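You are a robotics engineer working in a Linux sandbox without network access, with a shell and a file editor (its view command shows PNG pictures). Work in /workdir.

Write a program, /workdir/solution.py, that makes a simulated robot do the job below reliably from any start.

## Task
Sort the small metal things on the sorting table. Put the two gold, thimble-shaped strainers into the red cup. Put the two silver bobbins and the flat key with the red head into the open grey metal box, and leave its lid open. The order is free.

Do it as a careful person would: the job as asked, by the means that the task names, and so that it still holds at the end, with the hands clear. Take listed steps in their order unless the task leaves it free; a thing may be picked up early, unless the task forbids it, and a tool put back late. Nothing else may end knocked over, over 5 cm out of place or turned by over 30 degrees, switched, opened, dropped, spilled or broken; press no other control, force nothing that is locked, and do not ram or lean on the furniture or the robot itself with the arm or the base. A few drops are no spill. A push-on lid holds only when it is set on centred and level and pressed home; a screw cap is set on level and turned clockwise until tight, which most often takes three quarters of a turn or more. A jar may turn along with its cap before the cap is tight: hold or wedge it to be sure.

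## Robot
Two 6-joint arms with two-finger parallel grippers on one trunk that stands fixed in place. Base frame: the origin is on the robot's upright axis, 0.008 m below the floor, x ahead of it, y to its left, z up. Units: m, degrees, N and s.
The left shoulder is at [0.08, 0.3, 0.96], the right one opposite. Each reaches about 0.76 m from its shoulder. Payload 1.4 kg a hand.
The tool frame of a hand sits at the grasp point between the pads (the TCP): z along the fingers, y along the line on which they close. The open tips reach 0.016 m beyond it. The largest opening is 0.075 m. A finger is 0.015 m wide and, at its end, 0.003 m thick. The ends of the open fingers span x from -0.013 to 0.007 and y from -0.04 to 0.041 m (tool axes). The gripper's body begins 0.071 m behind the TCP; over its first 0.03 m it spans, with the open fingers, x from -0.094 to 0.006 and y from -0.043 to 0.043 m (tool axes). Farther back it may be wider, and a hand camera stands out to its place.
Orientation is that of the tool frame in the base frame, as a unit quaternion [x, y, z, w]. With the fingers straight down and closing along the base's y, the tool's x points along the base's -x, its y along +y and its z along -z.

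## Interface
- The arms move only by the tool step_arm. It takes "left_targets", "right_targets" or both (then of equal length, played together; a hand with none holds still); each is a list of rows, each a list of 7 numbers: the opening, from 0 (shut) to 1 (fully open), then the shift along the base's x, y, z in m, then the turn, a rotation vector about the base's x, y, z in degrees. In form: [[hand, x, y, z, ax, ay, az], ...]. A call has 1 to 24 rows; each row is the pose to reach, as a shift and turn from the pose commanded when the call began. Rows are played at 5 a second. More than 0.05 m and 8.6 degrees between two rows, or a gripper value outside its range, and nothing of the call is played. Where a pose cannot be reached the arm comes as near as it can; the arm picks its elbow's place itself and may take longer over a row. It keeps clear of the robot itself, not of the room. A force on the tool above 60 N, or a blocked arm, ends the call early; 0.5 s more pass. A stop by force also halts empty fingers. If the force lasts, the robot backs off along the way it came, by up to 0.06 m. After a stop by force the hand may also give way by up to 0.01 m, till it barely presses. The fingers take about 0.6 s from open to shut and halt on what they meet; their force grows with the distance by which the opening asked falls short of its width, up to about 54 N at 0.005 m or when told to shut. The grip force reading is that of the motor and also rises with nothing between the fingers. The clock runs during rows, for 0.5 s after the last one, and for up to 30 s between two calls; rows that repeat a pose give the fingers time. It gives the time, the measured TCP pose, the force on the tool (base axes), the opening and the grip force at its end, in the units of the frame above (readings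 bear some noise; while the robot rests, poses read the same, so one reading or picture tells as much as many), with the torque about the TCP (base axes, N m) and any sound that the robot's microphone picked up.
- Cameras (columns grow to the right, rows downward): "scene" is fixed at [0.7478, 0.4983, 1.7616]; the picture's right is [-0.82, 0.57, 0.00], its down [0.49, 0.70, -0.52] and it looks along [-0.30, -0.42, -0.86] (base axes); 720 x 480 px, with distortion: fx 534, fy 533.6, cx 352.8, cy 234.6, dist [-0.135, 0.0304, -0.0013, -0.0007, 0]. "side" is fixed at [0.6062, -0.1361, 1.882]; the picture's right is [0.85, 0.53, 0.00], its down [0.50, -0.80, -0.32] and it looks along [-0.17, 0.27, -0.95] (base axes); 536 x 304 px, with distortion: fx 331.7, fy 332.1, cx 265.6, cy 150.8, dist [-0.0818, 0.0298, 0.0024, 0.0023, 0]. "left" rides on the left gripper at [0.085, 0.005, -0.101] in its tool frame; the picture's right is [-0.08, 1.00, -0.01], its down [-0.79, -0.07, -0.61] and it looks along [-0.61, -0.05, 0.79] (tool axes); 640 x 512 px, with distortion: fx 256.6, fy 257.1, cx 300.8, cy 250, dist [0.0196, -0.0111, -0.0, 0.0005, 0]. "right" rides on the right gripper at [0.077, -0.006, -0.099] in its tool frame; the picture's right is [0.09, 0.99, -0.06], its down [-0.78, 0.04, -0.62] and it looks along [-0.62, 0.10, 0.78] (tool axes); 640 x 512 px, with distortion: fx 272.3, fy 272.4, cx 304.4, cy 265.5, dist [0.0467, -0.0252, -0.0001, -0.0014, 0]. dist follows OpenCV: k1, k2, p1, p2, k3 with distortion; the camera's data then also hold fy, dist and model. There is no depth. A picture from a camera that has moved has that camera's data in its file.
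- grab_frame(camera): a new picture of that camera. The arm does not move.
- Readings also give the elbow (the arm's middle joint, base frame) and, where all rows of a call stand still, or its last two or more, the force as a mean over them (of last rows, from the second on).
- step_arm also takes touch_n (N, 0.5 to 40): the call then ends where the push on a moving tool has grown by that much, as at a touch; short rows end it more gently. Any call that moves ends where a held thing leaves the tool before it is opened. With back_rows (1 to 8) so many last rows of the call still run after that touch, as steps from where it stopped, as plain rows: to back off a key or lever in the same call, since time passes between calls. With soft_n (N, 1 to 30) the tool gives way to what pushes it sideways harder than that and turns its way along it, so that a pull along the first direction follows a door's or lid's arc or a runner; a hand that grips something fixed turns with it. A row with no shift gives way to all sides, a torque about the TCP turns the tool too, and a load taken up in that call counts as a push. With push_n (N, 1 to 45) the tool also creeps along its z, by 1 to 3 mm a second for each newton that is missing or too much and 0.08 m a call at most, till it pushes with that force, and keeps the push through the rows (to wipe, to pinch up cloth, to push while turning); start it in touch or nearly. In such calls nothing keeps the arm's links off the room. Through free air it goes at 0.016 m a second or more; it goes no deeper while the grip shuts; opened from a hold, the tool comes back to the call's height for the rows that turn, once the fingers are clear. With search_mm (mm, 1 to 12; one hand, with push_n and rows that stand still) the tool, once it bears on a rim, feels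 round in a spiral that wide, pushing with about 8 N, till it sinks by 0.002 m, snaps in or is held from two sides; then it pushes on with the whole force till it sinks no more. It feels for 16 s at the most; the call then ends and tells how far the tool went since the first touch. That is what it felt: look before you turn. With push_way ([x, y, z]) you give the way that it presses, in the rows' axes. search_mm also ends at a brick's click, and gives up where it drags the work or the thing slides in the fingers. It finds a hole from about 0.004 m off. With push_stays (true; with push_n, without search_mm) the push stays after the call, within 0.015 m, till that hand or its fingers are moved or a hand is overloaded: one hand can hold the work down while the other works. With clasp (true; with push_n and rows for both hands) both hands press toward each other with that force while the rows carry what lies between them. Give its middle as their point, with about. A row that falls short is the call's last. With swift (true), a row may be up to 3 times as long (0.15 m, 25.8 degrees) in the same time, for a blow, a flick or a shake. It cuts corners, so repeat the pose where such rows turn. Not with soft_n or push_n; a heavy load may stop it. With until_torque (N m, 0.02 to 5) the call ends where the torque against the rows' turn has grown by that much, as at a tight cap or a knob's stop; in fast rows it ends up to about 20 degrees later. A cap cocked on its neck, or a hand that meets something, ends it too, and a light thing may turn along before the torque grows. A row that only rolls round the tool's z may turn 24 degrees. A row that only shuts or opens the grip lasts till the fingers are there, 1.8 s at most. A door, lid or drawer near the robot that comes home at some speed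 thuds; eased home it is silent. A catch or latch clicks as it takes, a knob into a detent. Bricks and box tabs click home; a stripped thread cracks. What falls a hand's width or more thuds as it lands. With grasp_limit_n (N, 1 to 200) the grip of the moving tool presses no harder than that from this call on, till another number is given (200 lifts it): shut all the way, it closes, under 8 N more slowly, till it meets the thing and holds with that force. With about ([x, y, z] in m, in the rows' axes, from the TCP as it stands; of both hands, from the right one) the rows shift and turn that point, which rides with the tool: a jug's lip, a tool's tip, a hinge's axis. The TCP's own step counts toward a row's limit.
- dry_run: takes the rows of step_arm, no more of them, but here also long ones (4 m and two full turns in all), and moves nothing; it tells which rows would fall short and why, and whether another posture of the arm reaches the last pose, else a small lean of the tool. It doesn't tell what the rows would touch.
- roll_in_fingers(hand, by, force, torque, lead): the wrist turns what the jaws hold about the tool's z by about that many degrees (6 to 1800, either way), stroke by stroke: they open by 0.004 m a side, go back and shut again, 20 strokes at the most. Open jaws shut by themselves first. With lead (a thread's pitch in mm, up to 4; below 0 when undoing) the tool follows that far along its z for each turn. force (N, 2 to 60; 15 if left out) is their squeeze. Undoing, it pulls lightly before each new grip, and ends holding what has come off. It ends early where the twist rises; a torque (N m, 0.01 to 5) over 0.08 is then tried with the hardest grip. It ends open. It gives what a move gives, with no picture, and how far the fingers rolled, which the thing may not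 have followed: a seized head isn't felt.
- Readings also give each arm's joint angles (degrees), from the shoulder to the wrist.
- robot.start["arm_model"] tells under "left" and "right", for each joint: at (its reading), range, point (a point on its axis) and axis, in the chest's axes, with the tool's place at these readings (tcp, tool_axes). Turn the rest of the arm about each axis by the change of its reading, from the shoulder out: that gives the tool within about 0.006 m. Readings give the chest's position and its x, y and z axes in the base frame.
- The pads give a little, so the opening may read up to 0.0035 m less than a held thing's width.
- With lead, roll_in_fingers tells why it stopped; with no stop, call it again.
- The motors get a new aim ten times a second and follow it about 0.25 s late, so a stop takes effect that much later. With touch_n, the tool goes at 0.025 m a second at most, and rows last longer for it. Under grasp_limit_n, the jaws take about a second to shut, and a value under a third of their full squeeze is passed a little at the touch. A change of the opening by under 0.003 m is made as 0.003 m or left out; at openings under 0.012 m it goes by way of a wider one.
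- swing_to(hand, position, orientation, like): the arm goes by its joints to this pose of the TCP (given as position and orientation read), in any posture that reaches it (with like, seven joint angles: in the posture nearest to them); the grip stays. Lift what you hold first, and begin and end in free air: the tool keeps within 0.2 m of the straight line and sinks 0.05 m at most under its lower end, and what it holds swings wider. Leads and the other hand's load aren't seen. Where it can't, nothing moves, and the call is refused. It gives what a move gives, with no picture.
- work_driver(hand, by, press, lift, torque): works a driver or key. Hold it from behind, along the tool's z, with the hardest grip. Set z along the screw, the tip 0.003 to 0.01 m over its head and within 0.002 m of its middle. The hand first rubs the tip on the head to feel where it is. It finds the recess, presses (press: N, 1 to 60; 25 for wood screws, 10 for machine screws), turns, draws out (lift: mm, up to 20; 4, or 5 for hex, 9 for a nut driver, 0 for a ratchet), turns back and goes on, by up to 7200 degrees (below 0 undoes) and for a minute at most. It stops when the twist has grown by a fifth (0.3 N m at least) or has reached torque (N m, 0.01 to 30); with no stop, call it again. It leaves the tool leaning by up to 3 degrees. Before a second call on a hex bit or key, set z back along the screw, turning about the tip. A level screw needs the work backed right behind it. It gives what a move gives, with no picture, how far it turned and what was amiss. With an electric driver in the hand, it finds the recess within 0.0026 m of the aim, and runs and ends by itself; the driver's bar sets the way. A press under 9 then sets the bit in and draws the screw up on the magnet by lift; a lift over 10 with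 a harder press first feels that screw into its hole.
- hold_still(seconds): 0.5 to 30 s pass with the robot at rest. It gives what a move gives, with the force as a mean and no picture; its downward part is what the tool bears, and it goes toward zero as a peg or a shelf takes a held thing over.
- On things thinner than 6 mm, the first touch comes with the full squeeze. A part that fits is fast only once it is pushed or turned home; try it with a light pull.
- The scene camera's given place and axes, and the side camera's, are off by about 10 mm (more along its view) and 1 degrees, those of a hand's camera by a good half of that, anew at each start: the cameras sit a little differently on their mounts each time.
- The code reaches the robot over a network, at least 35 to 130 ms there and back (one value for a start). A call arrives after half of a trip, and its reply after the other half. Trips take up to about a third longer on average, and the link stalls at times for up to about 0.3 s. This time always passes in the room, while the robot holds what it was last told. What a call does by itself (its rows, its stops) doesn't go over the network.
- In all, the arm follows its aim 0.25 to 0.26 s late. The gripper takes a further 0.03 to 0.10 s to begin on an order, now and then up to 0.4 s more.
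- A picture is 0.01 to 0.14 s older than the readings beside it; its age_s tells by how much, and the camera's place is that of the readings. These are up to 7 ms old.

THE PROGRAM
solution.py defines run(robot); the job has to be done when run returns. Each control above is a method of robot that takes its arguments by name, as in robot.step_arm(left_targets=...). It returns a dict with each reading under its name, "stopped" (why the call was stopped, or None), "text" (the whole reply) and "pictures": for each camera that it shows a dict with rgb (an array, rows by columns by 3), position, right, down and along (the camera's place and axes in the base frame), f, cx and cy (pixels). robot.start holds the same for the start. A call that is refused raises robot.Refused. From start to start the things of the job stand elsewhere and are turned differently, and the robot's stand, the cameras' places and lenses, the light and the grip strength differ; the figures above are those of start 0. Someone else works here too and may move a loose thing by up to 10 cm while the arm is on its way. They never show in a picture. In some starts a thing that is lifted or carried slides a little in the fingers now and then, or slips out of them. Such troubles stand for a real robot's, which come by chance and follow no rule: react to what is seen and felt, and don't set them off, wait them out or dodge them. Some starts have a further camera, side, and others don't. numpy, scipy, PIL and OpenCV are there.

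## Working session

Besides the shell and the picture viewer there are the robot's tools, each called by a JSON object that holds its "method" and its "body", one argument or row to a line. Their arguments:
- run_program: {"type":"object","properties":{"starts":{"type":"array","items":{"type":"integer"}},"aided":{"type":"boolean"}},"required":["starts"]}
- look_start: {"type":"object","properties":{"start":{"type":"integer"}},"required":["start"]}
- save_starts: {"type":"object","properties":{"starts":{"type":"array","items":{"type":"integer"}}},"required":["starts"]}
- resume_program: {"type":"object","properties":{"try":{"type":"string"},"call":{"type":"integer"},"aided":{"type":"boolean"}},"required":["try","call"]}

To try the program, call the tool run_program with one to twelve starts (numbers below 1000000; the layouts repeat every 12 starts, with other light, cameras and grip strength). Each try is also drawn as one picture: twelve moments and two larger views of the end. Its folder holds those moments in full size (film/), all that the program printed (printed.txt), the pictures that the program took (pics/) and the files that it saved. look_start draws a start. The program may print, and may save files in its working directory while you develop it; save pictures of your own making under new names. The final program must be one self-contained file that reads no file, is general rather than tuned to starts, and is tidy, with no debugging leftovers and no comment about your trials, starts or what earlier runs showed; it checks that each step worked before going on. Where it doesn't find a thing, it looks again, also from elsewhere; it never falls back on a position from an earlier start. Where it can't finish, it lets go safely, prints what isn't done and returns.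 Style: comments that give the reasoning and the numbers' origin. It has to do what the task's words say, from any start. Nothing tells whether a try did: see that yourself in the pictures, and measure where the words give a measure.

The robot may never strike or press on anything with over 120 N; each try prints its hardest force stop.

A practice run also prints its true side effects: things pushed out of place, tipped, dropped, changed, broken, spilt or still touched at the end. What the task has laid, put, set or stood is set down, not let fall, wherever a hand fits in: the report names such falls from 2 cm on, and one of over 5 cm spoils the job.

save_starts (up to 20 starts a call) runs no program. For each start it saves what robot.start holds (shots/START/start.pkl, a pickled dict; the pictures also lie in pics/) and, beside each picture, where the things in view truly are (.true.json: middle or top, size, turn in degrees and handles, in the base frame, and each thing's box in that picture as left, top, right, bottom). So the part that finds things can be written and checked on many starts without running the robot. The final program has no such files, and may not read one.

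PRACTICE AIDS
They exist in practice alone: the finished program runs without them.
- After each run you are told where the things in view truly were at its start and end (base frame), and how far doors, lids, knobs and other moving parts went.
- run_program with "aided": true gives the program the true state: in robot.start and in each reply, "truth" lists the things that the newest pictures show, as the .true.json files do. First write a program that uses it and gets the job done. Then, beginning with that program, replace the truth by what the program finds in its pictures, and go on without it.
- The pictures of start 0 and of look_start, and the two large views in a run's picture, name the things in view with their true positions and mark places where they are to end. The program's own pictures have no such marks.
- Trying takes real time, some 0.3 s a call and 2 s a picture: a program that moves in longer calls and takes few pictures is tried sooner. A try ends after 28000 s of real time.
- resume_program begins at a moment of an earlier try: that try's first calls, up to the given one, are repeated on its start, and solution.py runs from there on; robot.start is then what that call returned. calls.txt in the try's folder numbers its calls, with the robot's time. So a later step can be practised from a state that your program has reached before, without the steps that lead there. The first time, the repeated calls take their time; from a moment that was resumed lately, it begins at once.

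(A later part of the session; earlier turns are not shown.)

{"method": "run_program", "body": {
  "starts": [25],
  "aided": true
}}

```text
start 25: the program ran to its end; ended at 598 s after 356 calls; force stops 0; side effects: none; picture: runs/006_start25/film.png
truly, at the start (base frame, m): inlet strainer middle [0.441, -0.082, 0.88], turned -14.0 degrees; coin cup middle [0.628, -0.021, 0.881], turned 83.0 degrees; inlet strainer middle [0.576, -0.198, 0.876], turned 70.0 degrees; bobbin middle [0.479, 0.022, 0.866], turned 168.0 degrees; cash box middle [0.576, 0.232, 0.88], turned -95.0 degrees; bobbin middle [0.44, 0.375, 0.862], turned -34.0 degrees; coin drawer key middle [0.424, 0.153, 0.859], turned 26.0 degrees; amenity tray middle [0.481, -0.046, 0.863], turned -108.0 degrees; cash box lid middle [0.697, 0.221, 0.981], turned to 105.0 degrees (shut 0.0, open 105.0); table napkin middle [0.521, 0.615, 0.874], its own corners [[0.549, 0.702, 0.856], [0.596, 0.562, 0.893], [0.505, 0.485, 0.858], [0.479, 0.646, 0.856]], 35% lying open; ticket printer print key middle [0.751, 0.211, 0.904], slid to -0.0 (shut 0.0, open 0.003); laundry scale tare button middle [0.761, -0.131, 0.92], slid to -0.0 (shut 0.0, open 0.002); ticket printer middle [0.798, 0.207, 0.911], turned -95.0 degrees; wool scarf middle [0.693, 0.633, 0.893], its own corners [[0.703, 0.439, 0.882], [0.805, 0.376, 0.879], [0.635, 0.793, 0.895], [0.577, 0.874, 0.857]], 20% lying open
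truly, at the end (base frame, m): inlet strainer middle [0.615, -0.027, 0.88], turned -32.0 degrees; coin cup middle [0.628, -0.021, 0.881], turned 83.0 degrees; inlet strainer middle [0.645, -0.011, 0.88], turned 94.0 degrees; bobbin middle [0.589, 0.169, 0.866], turned -127.0 degrees; cash box middle [0.576, 0.232, 0.88], turned -95.0 degrees; bobbin middle [0.583, 0.297, 0.866], turned -52.0 degrees; coin drawer key middle [0.569, 0.204, 0.862], turned -7.0 degrees; table napkin middle [0.521, 0.615, 0.874], its own corners [[0.549, 0.702, 0.856], [0.596, 0.562, 0.893], [0.505, 0.485, 0.858], [0.479, 0.646, 0.856]], 35% lying open; amenity tray middle [0.483, -0.046, 0.863], turned -109.0 degrees
truly, parts that move: cash box lid turns from 0 (shut) to 105 (open) degrees: 105 at the start, 105 to 105 on the way, 105 at the end; ticket printer print key slides from 0 (shut) to 3 (open) mm: -0 at the start, -0 to -0 on the way, -0 at the end; laundry scale tare button slides from 0 (shut) to 2 (open) mm: -0 at the start, -0 to -0 on the way, -0 at the end; ticket printer lid turns from 0 (shut) to 100 (open) degrees: -0 at the start, -0 to -0 on the way, -0 at the end
Setback: something is in the hand's way.
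Setback: the strainer is no longer where it was.
Setback: neither hand can bring it to its vessel.
Setback: [ 0.25 -0.25  0.94] is out of the right arm's reach.
Setback: neither hand can bring it to its vessel.
Setback: neither hand can bring it to its vessel.
Setback: [ 0.25 -0.38  0.94] is out of the right arm's reach.
Setback: [ 0.24 -0.26  0.94] is out of the right arm's reach.
Not done: 1 x strainer not in the cup.
```

```bash
cd /workdir; grep -v '  move' runs/006_start25/out.txt | cut -c1-190 | head -90; awk '/== sort/{n++} n==1||n==2' runs/006_start25/out.txt | grep '  move' | head -42 | cut -c1-130; tail -1 runs/006_start25/out.txt
```

```text
[53] calibrated 4238 (array([ 0. , -0.2,  0.6, -0.4, -0.8,  2.9]), array([ 0.0016,  0.0035, -0.019 ])) (array([-0.3, -0.4, -0.3,  3.9,  2.3,  2.8]), array([-0.0021, -0.0035, -0.0054]))
[53] all 0.8518 
     box [0.5751 0.2316 0.8518] -5 0.94 0.32 
     cup [ 0.6264 -0.021   0.8518] 0 1.00 0.57 
     tray [ 0.4799 -0.0463  0.8518] 162 1.00 0.56 
     key [0.4111 0.1472 0.8518] 25 1.00 0.43 
     strainer [ 0.576  -0.1972  0.8518] 0 1.00 0.56 
     strainer [ 0.4409 -0.0822  0.8558] 0 1.00 0.35 
     bobbin [0.4787 0.0225 0.8558] 0 1.00 0.36 
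     bobbin [0.4398 0.3747 0.8518] 0 1.00 0.36
[53] == sort strainer [ 0.576  -0.1972  0.8518]
[53] offer right 0.12487191256905265 0.1604420892019436 1.170735026453922
[55] again strainer [ 0.576  -0.1972  0.8518] [('strainer', [0, -1, 0], 0, 47)]
[58] again strainer [ 0.5758 -0.1984  0.8518] [('strainer', [0, 1, 0], 0, 44)]
[61] gripped strainer [ 0.5755 -0.1973  0.8518] 0.0192 [-0.0004  0.0004 -0.0025]
[64] again cup [ 0.6264 -0.021   0.8518] [('cup', [1, 1, 0], 0, 49)]
[71] release [ 0.6441 -0.011   0.8597] fall 0.003236025730706249 tip 6.0 0.3254364332941513
[74] again strainer [ 0.6441 -0.011   0.8548] [('strainer', [-2, -1, 0], 0, 23)]
[74] == sort strainer [ 0.4409 -0.0822  0.8558]
[74] offer left 0.16655087546695016 4.872519773745502 1.173415268525553
[74] offer right 0.08346182480374627 1.8878459194891368 1.058257183032818
[76] again strainer [ 0.4409 -0.0822  0.8558] [('strainer', [3, 2, 0], 0, 31)]
[79] again strainer [ 0.4441 -0.0796  0.8558] [('strainer', [0, 0, 0], 0, 21), ('strainer', [0, 0, 0], 0, 21)]
[82] gripped strainer [ 0.4432 -0.0803  0.8558] 0.0203 [ 0.0008 -0.0016 -0.001 ]
[85] again cup [ 0.6284 -0.0191  0.8518] [('cup', [2, -2, 0], 0, 54)]
[91] SETBACK something is in the hand's way
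[109] again box [0.5751 0.2316 0.8518] [('box', [-1, 1, 0], -1, 29), ('box', [0, 4, 0], -1, 30)]
[109] again cup [ 0.6312 -0.0213  0.8518] [('cup', [-5, 0, 0], 0, 54)]
[109] again tray [ 0.4799 -0.0463  0.8518] [('tray', [0, 0, 0], 0, 58)]
[109] all 0.8518 
     box [0.5736 0.2336 0.8518] -6 0.94 0.29 
     cup [ 0.6257 -0.0221  0.8518] 0 1.00 0.54 
     tray [ 0.4794 -0.0472  0.8518] 162 1.00 0.58 
     key [0.4094 0.1454 0.8518] 26 1.00 0.43 
     strainer [ 0.6417 -0.0122  0.8548] 15 1.00 0.30 
     strainer [ 0.4406 -0.082   0.8558] 0 1.00 0.29 
     bobbin [0.4391 0.3747 0.8518] 0 1.00 0.32 
     bobbin [0.4779 0.0206 0.8558] 0 1.00 0.32
[109] == sort strainer [ 0.4406 -0.082   0.8558]
[109] offer left 0.1665510017966151 4.98268961420389 1.1721993702809121
[109] offer right 0.0832054142620559 2.449966947947748 1.0531039964387068
[112] again strainer [ 0.4406 -0.082   0.8558] [('strainer', [0, 10, 0], 0, 6), ('strainer', [53, 64, 0], 0, 31)]
[114] again strainer [ 0.4943 -0.0178  0.8558] [('strainer', [6, 6, 0], 0, 21), ('strainer', [6, 6, 0], 0, 21)]
[116] again strainer [ 0.5006 -0.0113  0.8558] [('strainer', [2, -4, 0], 0, 15)]
[116] SETBACK the strainer is no longer where it was
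[133] again box [0.5736 0.2336 0.8518] [('box', [1, -3, 0], 1, 32)]
[133] again cup [ 0.6257 -0.0221  0.8518] [('cup', [0, -1, 0], 0, 58)]
[133] again tray [ 0.4794 -0.0472  0.8518] [('tray', [0, 0, 0], 0, 57)]
[133] all 0.8518 
     box [0.5747 0.2297 0.8518] -5 0.94 0.32 
     cup [ 0.6264 -0.0232  0.8518] 0 1.00 0.58 
     tray [ 0.4796 -0.0478  0.8518] 162 1.00 0.57 
     key [0.4119 0.146  0.8518] 26 1.00 0.45 
     strainer [ 0.494  -0.0212  0.8558] 0 1.00 0.37 
     strainer [ 0.6417 -0.0122  0.8548] 15 1.00 0.30 
     bobbin [0.4785 0.0209 0.8558] 0 1.00 0.35 
     bobbin [0.4401 0.3777 0.8518] 0 1.00 0.31
[133] == sort strainer [ 0.494  -0.0212  0.8558]
[133] offer left 0.16655083089311873 5.101393697501615 1.1897623331640714
[133] offer right 0.08320539283212014 2.452499981123272 1.1296292447170577
[136] again strainer [ 0.494  -0.0212  0.8558] [('strainer', [-4, 0, 0], 0, 23), ('strainer', [0, 4, 0], 0, 29), ('strainer', [0, 4, 0], 0, 29), ('strainer', [0, 4, 0], 0, 29)]
[140] again strainer [ 0.4943 -0.0171  0.8558] [('strainer', [1, 0, 0], 0, 24), ('strainer', [1, 0, 0], 0, 24)]
[144] gripped strainer [ 0.4953 -0.0171  0.8558] 0.0196 [-0.0001  0.0002 -0.0006]
[147] again cup [ 0.6264 -0.0232  0.8518] [('cup', [3, 0, 0], 0, 56)]
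[153] release [ 0.6138 -0.0315  0.8627] fall 0.0068433722084737525 tip 3.0 2.629381279239673
[156] again strainer [ 0.6138 -0.0315  0.8548] [('strainer', [9, 3, 0], 0, 12), ('fallen strainer', [101, -13, -3], 302, 20)]
[156] == sort fallen strainer [ 0.7154 -0.0448  0.8518]
[156] SETBACK neither hand can bring it to its vessel
[173] again box [0.5747 0.2297 0.8518] [('box', [0, 6, 0], -1, 29), ('box', [0, 6, 0], -1, 29)]
[173] again cup [ 0.6299 -0.0229  0.8518] [('cup', [-4, 0, 0], 0, 53)]
[173] again tray [ 0.4796 -0.0478  0.8518] [('tray', [0, 0, 0], 0, 57)]
[173] all 0.8518 
     box [0.5746 0.2361 0.8518] -6 0.94 0.29 
     cup [ 0.6255 -0.0223  0.8518] 0 1.00 0.53 
     tray [ 0.4794 -0.0475  0.8518] 162 1.00 0.57 
     key [0.4095 0.1452 0.8518] 26 1.00 0.41 
     strainer [ 0.6417 -0.0122  0.8548] 15 1.00 0.30 
     bobbin [0.4391 0.3745 0.8518] 0 1.00 0.33 
     bobbin [0.4779 0.0204 0.8558] 0 1.00 0.31
[173] == sort key [0.4095 0.1452 0.8518]
[173] offer left 0.9212342653861173 0.04000000000000001 0.8945944837619034
[173] offer right 0.9248469617572274 7.8806345046120585 1.2400376387601524
[175] again key [0.4095 0.1452 0.8518] [('key', [4, 4, 0], 1, 39)]
[179] again key [0.4137 0.1495 0.8518] [('key', [0, 0, 0], -2, 47)]
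[183] gripped key [0.4145 0.1494 0.8518] 0.0251 [-0.0012  0.0022  0.0047]
[186] again box [0.5746 0.2361 0.8518] [('box', [3, -2, 0], 2, 26), ('box', [24, -4, 0], 2, 32)]
[188] again box [0.5993 0.2312 0.8518] [('box', [-15, 1, 0], 1, 31)]
[190] again box [0.584  0.233  0.8518] [('box', [-3, 0, 0], -2, 27), ('box', [9, -1, 0], -1, 27)]
[195] release [0.5589 0.2015 0.8587] fall 0.004969937591601914 tip 0.0 0.04000000000000001
[198] again key [0.5589 0.2015 0.8538] [('key', [-2, 3, 0], 2, 47)]
[54]   move r [ 0.5715 -0.1981  0.94  ] err [-0.9 -1.4  0.8] tilt 39 [-2.1, 0.4, 1.0] 0.0429
[56]   move r [ 0.5713 -0.1993  0.9138] err [ 0.9 -0.3  1.4] tilt 39 [-2.6, -0.1, 0.4] 0.0429
[57]   move r [ 0.5713 -0.1993  0.9138] err [-0.2 -0.2 -0.4] tilt 39 [1.3, 1.3, 1.9] 0.0429
[59]   move r [ 0.571  -0.1982  0.8918] err [-0.   0.5  0.9] tilt 39 [0.5, -1.0, 2.3] 0.0429
[60]   move r [ 0.571  -0.1982  0.8858] err [-0.  -0.5 -0.6] tilt 39 [0.7, 0.4, 2.2] 0.0429
[62]   move r [ 0.5706 -0.1978  0.9553] err [-1.1 -0.8 -6.1] tilt 38 [0.3, -0.1, -3.2] 0.0188
[63]   move r [ 0.6341 -0.0167  0.9562] err [0.7 0.4 1.9] tilt 45 [-2.3, -1.6, 0.5] 0.0188
[65]   move r [ 0.6361 -0.0148  0.9563] err [ 1.1 -0.1  5.7] tilt 46 [-1.6, -0.3, 0.5] 0.0188
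[66]   move r [ 0.6361 -0.0148  0.9563] err [-1.2 -0.2 -4. ] tilt 45 [-3.5, -2.6, -2.3] 0.0188
[67]   move r [ 0.6361 -0.0148  0.9563] err [0.8 0.3 0.6] tilt 46 [3.7, 2.5, 0.6] 0.0188
[68]   move r [ 0.6361 -0.0148  0.9042] err [-1.1  0.4 -4.7] tilt 45 [6.1, 4.0, 1.1] 0.0188
[69]   move r [ 0.6361 -0.0148  0.9042] err [1.7 0.1 5.2] tilt 46 [8.4, 4.2, -0.3] 0.0188
[70]   move r [ 0.6361 -0.0148  0.9042] err [-2.4 -1.2 -2.7] tilt 44 [-3.1, -1.9, -0.4] 0.0188
[71]   move r [ 0.6361 -0.0148  0.8892] err [0.4 0.6 1.3] tilt 45 [2.5, 1.1, 0.7] 0.0188
[73]   move r [ 0.6366 -0.0146  0.9393] err [1.5 1.5 5.8] tilt 46 [-7.1, -4.2, -2.7] 0.0258
[75]   move r [ 0.4368 -0.0846  0.9397] err [-0.  -0.7 -2.8] tilt 42 [4.4, 2.4, 0.7] 0.0429
[77]   move r [ 0.4399 -0.082   0.9175] err [0.4 0.2 1.9] tilt 42 [1.7, 0.1, 1.4] 0.0429
[78]   move r [ 0.4399 -0.082   0.9175] err [-0.6 -0.5 -0.2] tilt 42 [-0.4, -0.8, 1.9] 0.0429
[80]   move r [ 0.4391 -0.0827  0.8955] err [-0.6  0.8 -0.2] tilt 42 [2.9, 1.2, 1.2] 0.0429
[81]   move r [ 0.4391 -0.0827  0.8895] err [ 0.5 -1.2  0.4] tilt 42 [-0.9, 0.4, 2.7] 0.0429
[83]   move r [ 0.4399 -0.0843  0.9565] err [ 0.2  0.1 -1.5] tilt 42 [2.0, 1.7, -1.5] 0.0203
[84]   move r [ 0.6126 -0.0289  0.9585] err [-0.9  0.2  1.6] tilt 40 [-10.6, -6.5, -3.2] 0.0203
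[86]   move r [ 0.6154 -0.031   0.9585] err [0.1 0.4 2.9] tilt 40 [-5.6, -3.5, -1.7] 0.0203
[87]   move r [ 0.6154 -0.031   0.9585] err [ -1.6  -0.1 -16.1] tilt 39 [5.8, 3.2, 0.9] 0.0203
[88]   move r [ 0.6138 -0.0311  0.9576] err [ 2.  -1.3 14.9] tilt 41 [2.8, 1.1, 1.1] 0.0203
[89]   move r [ 0.4399 -0.0843  0.9565] err [-0.7  0.4 -4. ] tilt 41 [4.6, 2.1, 1.3] 0.0203
[90]   move r [ 0.4399 -0.0843  0.8915] err [-0.3 -0.4  1.5] tilt 42 [0.1, 0.2, 1.7] 0.0203
[92]   move r [ 0.4397 -0.0848  0.9397] err [2.4 1.3 0.6] tilt 43 [0.2, 0.3, -2.3] 0.0274
[93]   move r [ 0.46 -0.05  1.04] err [-1.1  1.   2.6] tilt 20 [-10.0, -7.2, -7.2] 0.0745
[95]   move r [ 0.47 -0.15  1.06] err [ 0.2 -0.  -3.9] tilt 21 [4.2, 1.6, 2.5] 0.0745
[97]   move r [ 0.42 -0.25  1.02] err [ 0.7 -0.4  1.5] tilt 4 [4.5, 1.3, 1.5] 0.0745
[99]   move r [ 0.44 -0.42  1.05] err [-1.1  0.3  1.8] tilt 14 [0.0, 0.7, -0.1] 0.0745
[101]   move r [ 0.28 -0.4   1.03] err [-0.   0.3  0.1] tilt 15 [2.1, -0.6, 2.2] 0.0745
[102]   move l [0.44 0.42 1.05] err [-0.9 -0.6  1.7] tilt 16 [-6.7, -1.6, -4.7] 0.075
[104]   move l [0.42 0.25 1.02] err [ 0.7 -0.  -1.7] tilt 7 [-2.1, 0.4, 0.7] 0.075
[106]   move l [0.47 0.15 1.06] err [ 2.8 -1.7 -0.2] tilt 22 [0.0, 0.6, 0.4] 0.075
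[108]   move l [0.46 0.05 1.04] err [-3.8  2.7  0.5] tilt 21 [-6.8, 4.5, -5.2] 0.075
[356] cpu 74
```

View /workdir/runs/006_start25/film.png

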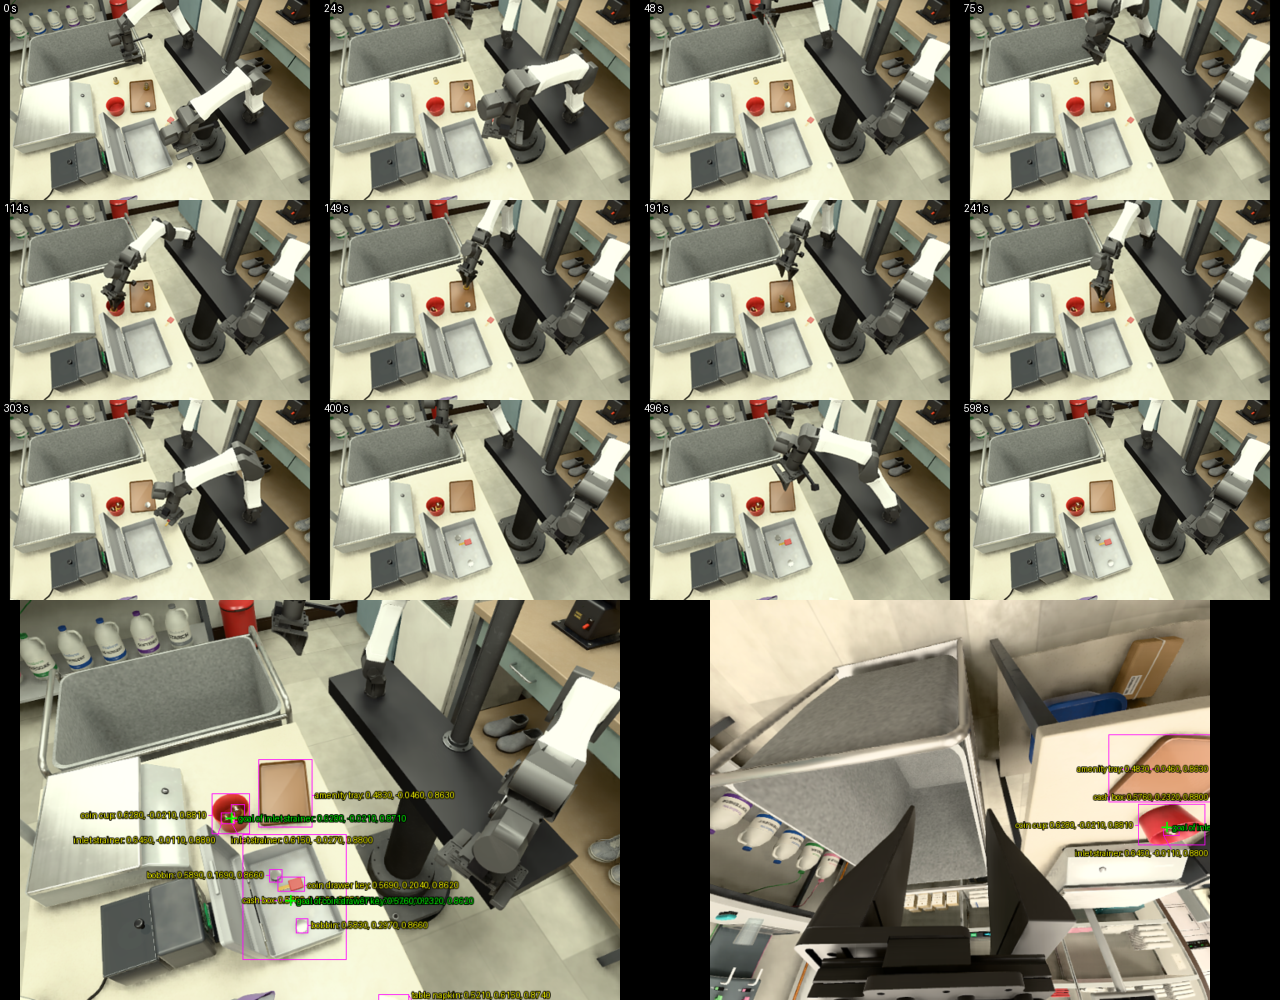

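```bash
cd /workdir && wc -l src/*.py && cat src/a_base.py src/b_arm.py src/c_shapes.py
```

```text
  113 src/a_base.py
   65 src/b_arm.py
   83 src/c_shapes.py
  151 src/d_views.py
   98 src/e_calib.py
  232 src/f_scene.py
  138 src/g_plan.py
   93 src/h_hand.py
  225 src/i_job.py
 1198 total
"""Sorts two strainers into the red cup, and two bobbins and a key into the open box.

The arms read their pose some degrees wrong and the hand cameras sit some millimetres off their
data, which is too much for things of 25 mm. So the hands first look round the table, and these
errors are solved for from the pictures. Things are then found by colour and contrast, and placed
by fitting their outlines. Each one is measured again from close by just before it is gripped, its
vessel likewise, and grips and paths are chosen against a model of what stands on the table.

Lengths are in metres and angles in degrees, but for joint vectors, which are in radians.
"""
from collections import Counter
from contextlib import suppress
from copy import copy
from dataclasses import dataclass, replace
from functools import cached_property
from itertools import combinations

import cv2
import numpy as np
from scipy import ndimage
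from scipy.spatial.transform import Rotation

UP = np.array([0.0, 0.0, 1.0])


class Setback(Exception):
    """A step did not work; the hands have to get clear and look again."""


def turn(axis, angle):
    """Rotation matrices about x, y or z (axis 0, 1 or 2) for an array of angles in radians."""
    angle = np.asarray(angle, float)
    i, j = (axis + 1) % 3, (axis + 2) % 3
    matrix = np.zeros(angle.shape + (3, 3))
    matrix[..., axis, axis] = 1
    matrix[..., i, i] = matrix[..., j, j] = np.cos(angle)
    matrix[..., j, i] = np.sin(angle)
    matrix[..., i, j] = -np.sin(angle)
    return matrix


def yawed(degrees):
    return turn(2, np.radians(degrees))


def grid(*axes):
    """All combinations of the given values, one to a row."""
    return np.stack(np.meshgrid(*axes, indexing="ij"), -1).reshape(-1, len(axes)).astype(float)


def steps(reach, step):
    count = round(reach / step)
    return np.arange(-count, count + 1) * step


def length(vectors):
    return np.linalg.norm(vectors, axis=-1)


# ------------------------------------------------------------------------------------- the arms

SIDE = {"left": 1.0, "right": -1.0}
# Link measures, taken from the joints' points in robot.start["arm_model"].
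SHOULDER_OUT, UPPER_ARM, FOREARM, WRIST = 0.02, 0.264, 0.2523, 0.074
STRAIGHT_ELBOW = np.radians(13.76)
WRIST_TO_TCP = np.array([0.044, 0.0, 0.1663])
# The joints' ranges less 4 degrees for settling; the elbow keeps a bend, as it is hard to steer
# when straight, and the arm stays in front of the robot.
JOINT_LOW = np.radians([-80, -30, 28, -84, -70, -112])
JOINT_HIGH = np.radians([80, 114, 160, 84, 70, 112])


def arm_root(side):
    return np.array([0.06, 0.3 * SIDE[side], 0.96])


def tool_axes(heading, tilt, lean=0.0):
    """Fingers down and swung forward by tilt toward heading; lean slants their closing line."""
    down = np.diag([-1.0, 1.0, -1.0])
    return yawed(heading) @ turn(0, np.radians(lean)) @ turn(1, -np.radians(tilt)) @ down


def forward(side, joints):
    """Place and axes of the tool for joint vectors."""
    swing, shoulder, elbow, wrist, sway, roll = np.moveaxis(joints, -1, 0)
    plane = turn(2, swing)
    pitch = shoulder + elbow + wrist
    place = arm_root(side) + SHOULDER_OUT * plane[..., 0]
    for angle, link in ((shoulder, UPPER_ARM), (shoulder + elbow - STRAIGHT_ELBOW, FOREARM),
                        (pitch, WRIST)):
        place = place + link * (plane @ turn(1, angle))[..., 2]
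    axes = plane @ turn(1, pitch) @ turn(0, -sway) @ turn(2, roll)
    return place + axes @ WRIST_TO_TCP, axes


def inverse(side, place, axes):
    """Joint vectors, elbow up, for tool poses; beyond reach the elbow comes out straight."""
    wrist = place - axes @ WRIST_TO_TCP - arm_root(side)
    swing = np.arctan2(wrist[..., 1], wrist[..., 0])
    local = turn(2, -swing) @ axes
    sway = np.arcsin(np.clip(local[..., 1, 2], -1, 1))
    roll = np.arctan2(local[..., 1, 0], local[..., 1, 1])
    pitch = np.arctan2(local[..., 0, 2], local[..., 2, 2]) % (2 * np.pi)
    out = length(wrist[..., :2]) - SHOULDER_OUT - WRIST * np.sin(pitch)
    up = wrist[..., 2] - WRIST * np.cos(pitch)
    cosine = (out ** 2 + up ** 2 - UPPER_ARM ** 2 - FOREARM ** 2) / (2 * UPPER_ARM * FOREARM)
    bend = np.arccos(np.clip(cosine, -1, 1))
    shoulder = np.arctan2(out, up) - np.arctan2(FOREARM * np.sin(bend),
                                                UPPER_ARM + FOREARM * np.cos(bend))
    elbow = bend + STRAIGHT_ELBOW
    return np.stack([swing, shoulder, elbow, pitch - shoulder - elbow, sway, roll], -1)


def read_pose(reply, side):
    return (np.array(reply[f"{side}_position"]),
            Rotation.from_quat(reply[f"{side}_orientation"]).as_matrix())


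def camera_axes(picture):
    return Rotation.from_matrix(
        np.column_stack([picture["right"], picture["down"], picture["along"]])).as_matrix()


class Arm:
    """Where an arm's tool and camera truly are for given joint readings."""

    def __init__(self, side, start):
        self.side = side
        place, axes = read_pose(start, side)
        self.mount_place = (start["pictures"][side]["position"] - place) @ axes
        self.mount_axes = axes.T @ camera_axes(start["pictures"][side])
        self.fingers_seen = np.zeros(3)  # where the camera sees the TCP, going by its own data
        self.white = np.ones(3)
        self.set_errors(np.zeros(16))

    def set_errors(self, errors):
        """Six joint offsets, sag, a shift of the whole arm, and turn and shift of the camera."""
        self.offsets = errors[:6]
        self.sag = np.radians(1.35) + errors[6]  # the shoulder's give for each metre of reach
        # At the rest pose the TCP reads nearly right, in spite of the offsets.
        rest = np.array([0.4, 0.3 * SIDE[self.side], 0.885])
        joints = inverse(self.side, rest, tool_axes(0, 0))
        self.shift = rest - forward(self.side, joints + self.joint_errors(rest))[0] + errors[7:10]
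        twist = Rotation.from_rotvec(errors[10:13]).as_matrix()
        self.eye_place = twist @ (self.mount_place - self.fingers_seen) + errors[13:16]
        self.eye_axes = twist @ self.mount_axes

    def joint_errors(self, place):
        reach = length((place - arm_root(self.side))[..., :2])
        return self.offsets + self.sag * reach[..., None] * np.eye(6)[1]

    def true_pose(self, joints):
        errors = self.joint_errors(forward(self.side, joints + self.offsets)[0] + self.shift)
        place, axes = forward(self.side, joints + errors)
        return place + self.shift, axes

    def joints_for(self, place, axes):
        """Joint readings that give a true pose, and whether they are within range."""
        joints = inverse(self.side, place - self.shift, axes) - self.joint_errors(place)
        return joints, ((joints > JOINT_LOW) & (joints < JOINT_HIGH)).all(-1)

    def eye(self, place, axes):
        return place + axes @ self.eye_place, axes @ self.eye_axes

    def bearing(self, place):
        way = place - arm_root(self.side)
        return np.degrees(np.arctan2(way[..., 1], way[..., 0]))

    def reaching(self, place, axes):
        """Joints for a pose, with the fingers swung outward as far as it takes to reach it."""
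        outward = yawed(self.bearing(place))
        swung = outward @ turn(1, -np.radians(np.arange(0, 80, 0.5))) @ outward.T @ axes
        joints, possible = self.joints_for(place, swung)
        if not possible.any():
            raise Setback(f"{place.round(2)} is out of the {self.side} arm's reach")
        return joints[possible.argmax()]


# ----------------------------------------------------------------------------------- the things


def lathed(*profile):
    """Points of a round convex part, from pairs of radius and height in millimetres."""
    angles = np.arange(32) * np.pi / 16 + 0.01
    return np.concatenate([np.column_stack([r * np.cos(angles), r * np.sin(angles), np.full(32, z)])
                           for r, z in profile]) / 1000


def block(x0, x1, half_width, z0, z1, rounding=1):
    """Points of a block with rounded upright edges, from millimetres."""
    points = lathed((rounding, z0), (rounding, z1))
    points[:, 0] += np.where(points[:, 0] > 0, x1 - rounding, x0 + rounding) / 1000
    points[:, 1] += np.sign(points[:, 1]) * (half_width - rounding) / 1000
    return points


def tipped(parts, degrees):
    """The same thing fallen over toward x, with its middle above the origin."""
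    parts = [part @ turn(1, np.radians(degrees)).T for part in parts]
    low, high = np.vstack(parts).min(0), np.vstack(parts).max(0)
    return [part - [(low[0] + high[0]) / 2, 0, low[2]] for part in parts]


# Sections through a finger in the tool frame at its tip, its knee and its root, measured in the
# hand cameras' pictures; y counts from the pad.
FINGER = np.array([[[6, 0.3, 16], [6, 2.8, 16], [-6.1, 2.8, 16], [-6.1, 0.3, 16]],
                   [[6.4, 0.3, -11.5], [6.4, 7.5, -11.5], [-27.4, 7.5, -11.5], [-27.4, 0.3, -11.5]],
                   [[6, 3, -58], [6, 27.2, -58], [-83, 14, -58], [-83, 8, -58]]]) / 1000
WIDEST = 0.075


def finger_parts(gap):
    return [(FINGER[k:k + 2].reshape(-1, 3) + [0, gap / 2, 0]) * [1, side, 1]
            for side in (1, -1) for k in (0, 1)]


# Things as convex parts about the middle of their foot, at their usual size. The key's blade
# points along x, and so does the box from its lock to its hinge.
STRAINER = [lathed((16, 0), (16, 6)), lathed((12.5, 6), (10, 36), (1, 40))]
BOBBIN = [lathed((12.5, 0), (12.5, 1)), lathed((4, 0), (4, 13)), lathed((12.5, 12), (12.5, 13))]
LID_AXES, HINGE = turn(1, np.radians(105)), np.array([0.088, 0, 0.056])
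SHAPES = {
    "strainer": STRAINER,
    "fallen strainer": tipped(STRAINER, 101),
    "bobbin": BOBBIN,
    "fallen bobbin": tipped(BOBBIN, 90),
    "key": [block(-13, 13, 13, 0, 6, 2), block(12, 43, 4.5, 2, 4)],
    "cup": [lathed((37.5, 0), (45, 50.5))],
    "tray": [np.vstack([block(-63, 63, 98, 0, 1, 12), block(-65, 65, 100, 12, 14, 12)])],
    "box": [block(-82, 82, 125, 0, 51, 7), block(-163, 20, 125, 0, 24, 7) @ LID_AXES.T + HINGE],
    "open fingers": finger_parts(WIDEST),
}


@dataclass(frozen=True, eq=False)
class Thing:
    shape: str
    place: np.ndarray
    yaw: float = 0.0
    scale: float = 1.0
    match: float = 0.0  # how well its outline was seen in the pictures

    @property
    def kind(self):
        return self.shape.removeprefix("fallen ")

    def to_base(self, points):
        return self.place + self.scale * np.asarray(points) @ yawed(self.yaw).T

    def to_own(self, points):
        return (points - self.place) @ yawed(self.yaw) / self.scale

    def parts(self):
        return [self.to_base(part) for part in SHAPES[self.shape]]

    def changed(self, by):
        """Shifted by x, y and z, turned and scaled."""
        return replace(self, place=self.place + by[:3], yaw=self.yaw + by[3],
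                       scale=self.scale + by[4])
```

```bash
cd /workdir && cat src/d_views.py src/e_calib.py
```

```text
# --------------------------------------------------------------------------------- the pictures

FINE, MEDIUM, COARSE = 0.7, 3.0, 7.0  # blurs in pixels at which outlines are fitted
# Ranges of hue and saturation once the camera's colour cast is taken out.
COLOURS = {"cup": (-20, 14, 0.5, 1), "key": (-25, 11, 0.2, 1), "tray": (13, 42, 0.18, 1),
           "strainer": (35, 65, 0.35, 1), "box": (200, 250, 0.04, 0.25), "bobbin": (0, 360, 0, 0.22)}


def sample(image, pixels):
    return cv2.remap(image, np.asarray(pixels, np.float32), None, cv2.INTER_LINEAR,
                     borderMode=cv2.BORDER_REPLICATE)


class View:
    """A hand camera's picture with the pose that it was taken from."""

    def __init__(self, picture, arm, in_front):
        """in_front holds the convex parts, in the tool frame, of the fingers and their load."""
        self.rgb, self.arm, self.in_front = picture["rgb"], arm, in_front
        self.lens = np.array([[picture["f"], 0, picture["cx"]],
                              [0, picture["fy"], picture["cy"]], [0, 0, 1]])
        self.distortion = np.array(picture["dist"], float)
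        axes = camera_axes(picture) @ arm.mount_axes.T
        self.joints = inverse(arm.side, picture["position"] - axes @ arm.mount_place, axes)
        self.update_pose()

    def update_pose(self, slack=0.0):
        self.tool = self.arm.true_pose(self.joints + slack)
        self.place, self.axes = self.arm.eye(*self.tool)

    def project(self, points):
        """Pixels of points; those far out of view are put outside the picture."""
        local = (points - self.place) @ self.axes
        depth = np.maximum(local[..., 2], 1e-6)
        x, y = local[..., 0] / depth, local[..., 1] / depth
        k1, k2, p1, p2, _ = self.distortion
        square = x * x + y * y
        bulge = 1 + square * (k1 + k2 * square) + 2 * (p1 * y + p2 * x)
        pixels = np.stack([x * bulge + p2 * square, y * bulge + p1 * square], -1)
        pixels = pixels * self.lens.diagonal()[:2] + self.lens[:2, 2]
        pixels[square > 2.6] = -99  # beyond the corners, where the lens formula folds back
        return pixels

    @cached_property
    def free(self):
        """Mask of the pixels that the hand itself does not cover."""
        mask = np.zeros(self.rgb.shape[:2], np.uint8)
        place, axes = self.tool
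        body = self.project(place + np.array([[0.006, 0, -0.056]]) @ axes.T)
        mask[1:int(body[0, 1]), 1:-1] = 1
        for part in self.in_front:
            hull = cv2.convexHull(self.project(place + part @ axes.T).astype(np.int32))
            cv2.fillConvexPoly(mask, hull, 0)
        return cv2.erode(mask, np.ones((9, 9), np.uint8))

    def shows(self, pixels):
        rows, columns = self.free.shape
        return self.free[np.clip(pixels[..., 1], 0, rows - 1).astype(int),
                         np.clip(pixels[..., 0], 0, columns - 1).astype(int)] > 0

    @cached_property
    def lab(self):
        lab = cv2.cvtColor(self.rgb.astype(np.float32) / 255, cv2.COLOR_RGB2Lab)
        return {blur: cv2.GaussianBlur(lab, (0, 0), blur) for blur in (FINE, MEDIUM, COARSE)}

    @cached_property
    def hsv(self):
        return cv2.cvtColor((self.rgb / self.arm.white).astype(np.float32), cv2.COLOR_RGB2HSV)

    def has_colour(self, kind, pixels):
        hue, saturation, _ = np.moveaxis(sample(self.hsv, pixels.round()), -1, 0)
        first, last, least, most = COLOURS[kind]
        return ((hue - first) % 360 <= last - first) & (saturation >= least) & (saturation <= most)

    def outline(self, thing, scene=None):
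        """Points on the visible outline of a thing, and its outward normals in the picture."""
        def flat(points):
            local = (points - self.place) @ self.axes
            return self.lens[0, 0] * local[:, :2] / local[:, 2:]

        hulls = []
        for part in thing.parts():
            if ((part - self.place) @ self.axes[:, 2]).min() < 0.02:
                return np.zeros((0, 3)), np.zeros((0, 2))
            corners = part[cv2.convexHull(flat(part).astype(np.float32), returnPoints=False)[:, 0]]
            sides = flat(np.roll(corners, -1, 0)) - flat(corners)
            normals = sides[:, ::-1] * [1, -1] / length(sides)[:, None]
            hulls.append((corners, normals, (flat(corners) * normals).sum(1), length(sides)))
        spacing = np.clip(sum(hull[3].sum() for hull in hulls) / 150, 2, 8)
        found = []
        for corners, normals, _, lengths in hulls:
            starts = np.cumsum(lengths) - lengths
            along = np.arange(0, lengths.sum(), spacing)
            side = np.searchsorted(starts, along, "right") - 1
            share = ((along - starts[side]) / lengths[side])[:, None]
            points = corners[side] * (1 - share) + np.roll(corners, -1, 0)[side] * share
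            seen = self.shows(self.project(points))
            for other, other_normals, limits, _ in hulls:
                if other is not corners:
                    seen &= (flat(points) @ other_normals.T - limits).max(1) > 0.5
            found.append(np.column_stack([points, normals[side]])[seen])
        found = np.vstack(found)
        if scene:
            found = found[~scene.hides(found[:, :3], self.place, thing.kind)]
        return found[:, :3], found[:, 3:]

    def edginess(self, pixels, normals, blur):
        """High where the colour changes across an outline and is calm just outside it."""
        def edge(at):
            step = normals * (0.3 + blur)
            change = sample(self.lab[blur], at + step) - sample(self.lab[blur], at - step)
            change = np.sqrt(np.einsum("...i,...i", change, change))
            return change / (change + 12)  # levels off, so that a faint edge all round wins

        return edge(pixels) - 0.5 * edge(pixels + normals * (2 + 2 * blur))

    def evenness(self, thing, scene):
        """How far all that lies some 4 mm outside a thing's outline has one colour, 0 to 1."""
        points, normals = self.outline(thing, scene)
        if not len(points):
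            return 0.0
        margin = 3 + self.lens[0, 0] * 0.004 / length(self.place - thing.place)
        colours = sample(self.lab[FINE], [self.project(points) + margin * normals])[0]
        return np.mean(1 / (1 + (length(colours - np.median(colours, 0)) / 12) ** 2))


def fit(thing, views, spread, scene=None, rounds=7, tries=250):
    """Moves a thing's outline onto the edges in the pictures, by random search in ever
    narrower rounds. spread tells how far x, y, z, yaw and scale may be out."""
    chance = np.random.default_rng(0)
    spread = np.array(spread, float)
    for _ in range(rounds):
        shares = np.vstack([np.zeros(5), chance.uniform(-1, 1, (tries, 5))])
        nudged = [thing.changed(nudge) for nudge in np.diag(spread) / 100]
        total, count = np.zeros(len(shares)), 15  # a scrap of an outline counts for little
        for view in views:
            points, normals = view.outline(thing, scene)
            if len(points) < 15:
                continue
            pixels, own = view.project(points), thing.to_own(points)
            slopes = np.array([view.project(other.to_base(own)) - pixels for other in nudged]) * 100
            reach = length(slopes).mean(1).max()
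            blur = FINE if reach < 8 else MEDIUM if reach < 18 or spread[0] < 0.016 else COARSE
            moved = pixels + np.tensordot(shares, slopes, 1)
            total += view.edginess(moved, normals, blur).sum(1)
            count += len(points)
        thing = replace(thing.changed(shares[total.argmax()] * spread), match=total.max() / count)
        spread *= 0.6
    return thing


# ---------------------------------------------------------------------------------- calibration

# How large an arm's errors tend to be, in the order of Arm.set_errors, and the play in its joints.
ERROR_SIZES = np.concatenate([np.radians([0.6, 0.4, 0.5, 3.5, 2, 3, 0.3]), [0.004] * 3,
                              np.radians([0.5] * 3), [0.0007] * 3])
PLAY = np.radians(0.15)
LOOSE_JOINTS = np.eye(6)[[0, 4, 5]]  # gravity holds the other three against one side of their play


def find_fingers(views):
    """Where a camera sees its own open fingers; in the mean picture only they stay sharp."""
    mean, arm = copy(views[0]), views[0].arm
    mean.rgb = np.mean([view.rgb for view in views], 0)
    mean.place, mean.axes = arm.mount_place, arm.mount_axes
    mean.free = np.zeros(mean.rgb.shape[:2], np.uint8)
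    mean.free[1:int(mean.lens[1, 2]) + 65, 1:-1] = 1  # farther down the outline is not modelled
    return fit(Thing("open fingers", np.zeros(3)), [mean], [0.015, 0.015, 0.02, 0, 0],
               rounds=10, tries=1500).place


def colour_cast(views):
    """The middling colour of well-lit pixels, in a room that is mostly white and grey."""
    colours = np.vstack([view.rgb[view.free > 0][::17] for view in views]).astype(float)
    colours = colours[(colours.max(1) < 245) & (colours.min(1) > 60)]
    return np.median(colours / colours.mean(1, keepdims=True), 0)


def features(view):
    """Rays in camera axes, sizes and RootSIFT descriptors of a picture's features."""
    def rays(pixels):
        """A stereographic map: in it things keep their shape when the wide camera turns."""
        flat = (pixels - [340, 280]) / 600
        square = (flat ** 2).sum(-1, keepdims=True)
        return np.concatenate([2 * flat, 1 - square], -1) / (1 + square)

    canvas = np.stack(np.meshgrid(np.arange(680), np.arange(440)), -1)
    source = view.project(view.place + rays(canvas) @ view.axes.T)
    spots, looks = cv2.SIFT_create(2000, contrastThreshold=0.015).detectAndCompute(
        sample(cv2.cvtColor(view.rgb, cv2.COLOR_RGB2GRAY), source), sample(view.free, source))
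    pixels = np.array([spot.pt for spot in spots]) - 0.25  # SIFT's shift from doubling the size
    return (rays(pixels), np.array([spot.size for spot in spots]),
            np.sqrt(looks / looks.sum(1, keepdims=True)))


def shared_features(views):
    """View numbers, rays and a weight for features that are clearly each other's best match."""
    found = [features(view) for view in views]
    numbers, rays, weights = [], [], []
    for (i, one), (j, other) in combinations(enumerate(found), 2):
        alike = one[2] @ other[2].T
        mine, theirs, back = np.arange(len(alike)), alike.argmax(1), alike.argmax(0)
        best = alike[mine, theirs]
        alike[mine, theirs] = 0
        clear = (1 - best < 0.8 ** 2 * (1 - alike.max(1))) & (back[theirs] == mine)  # Lowe's ratio
        mine, theirs = mine[clear], theirs[clear]
        numbers.append(np.tile([[i], [j]], len(mine)))
        rays.append([one[0][mine], other[0][theirs]])
        weights.append(1 / np.hypot(1, (one[1][mine] + other[1][theirs]) / 10))
    return np.hstack(numbers), np.hstack(rays), np.hstack(weights)


def calibrate(arms, views):
    """Finds the arms' errors as those for which the rays to one feature meet in all pictures.
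    Returns how many pairs of rays then meet within a pixel."""
    for arm in arms:
        own = [view for view in views if view.arm is arm]
        arm.fingers_seen, arm.white = find_fingers(own), colour_cast(own)
        arm.set_errors(np.zeros(16))
    for view in views:
        view.update_pose()
    numbers, rays, sharpness = shared_features(views)

    def misses(unknowns):
        """Misses in pixels; the unknowns count in multiples of their usual size."""
        errors, slack = np.split(unknowns, [16 * len(arms)])
        for arm, own in zip(arms, errors.reshape(-1, 16)):
            arm.set_errors(own * ERROR_SIZES)
        for view, own in zip(views, slack.reshape(-1, 3)):
            view.update_pose(PLAY * own @ LOOSE_JOINTS)
        places = np.array([view.place for view in views])[numbers]
        turned = np.einsum("knij,knj->kni", np.array([view.axes for view in views])[numbers], rays)
        across = np.cross(turned, places[1] - places[0])
        angles = (across[0] * turned[1]).sum(1) / np.hypot(*length(across))
        return angles * views[0].lens[0, 0] * sharpness

    unknowns = np.zeros(16 * len(arms) + 3 * len(views))
    for tolerance in (16, 8, 4, 4, 2, 2, 1, 1, 0.5, 0.5, 0.5):
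        # Gauss-Newton steps, ever harder on false matches.
        now = misses(unknowns)
        slopes = np.array([misses(unknowns + nudge) - now
                           for nudge in np.eye(len(unknowns)) / 1000]) * 1000
        weighted = slopes * (tolerance / (tolerance ** 2 + now ** 2)) ** 2
        unknowns -= np.linalg.solve(weighted @ slopes.T + np.eye(len(unknowns)),
                                    weighted @ now + unknowns)
    calibrate.cov = np.linalg.inv(weighted @ slopes.T + np.eye(len(unknowns))); calibrate.n=len(now) #DEV
    return (np.abs(misses(unknowns)) < 1).sum()
```

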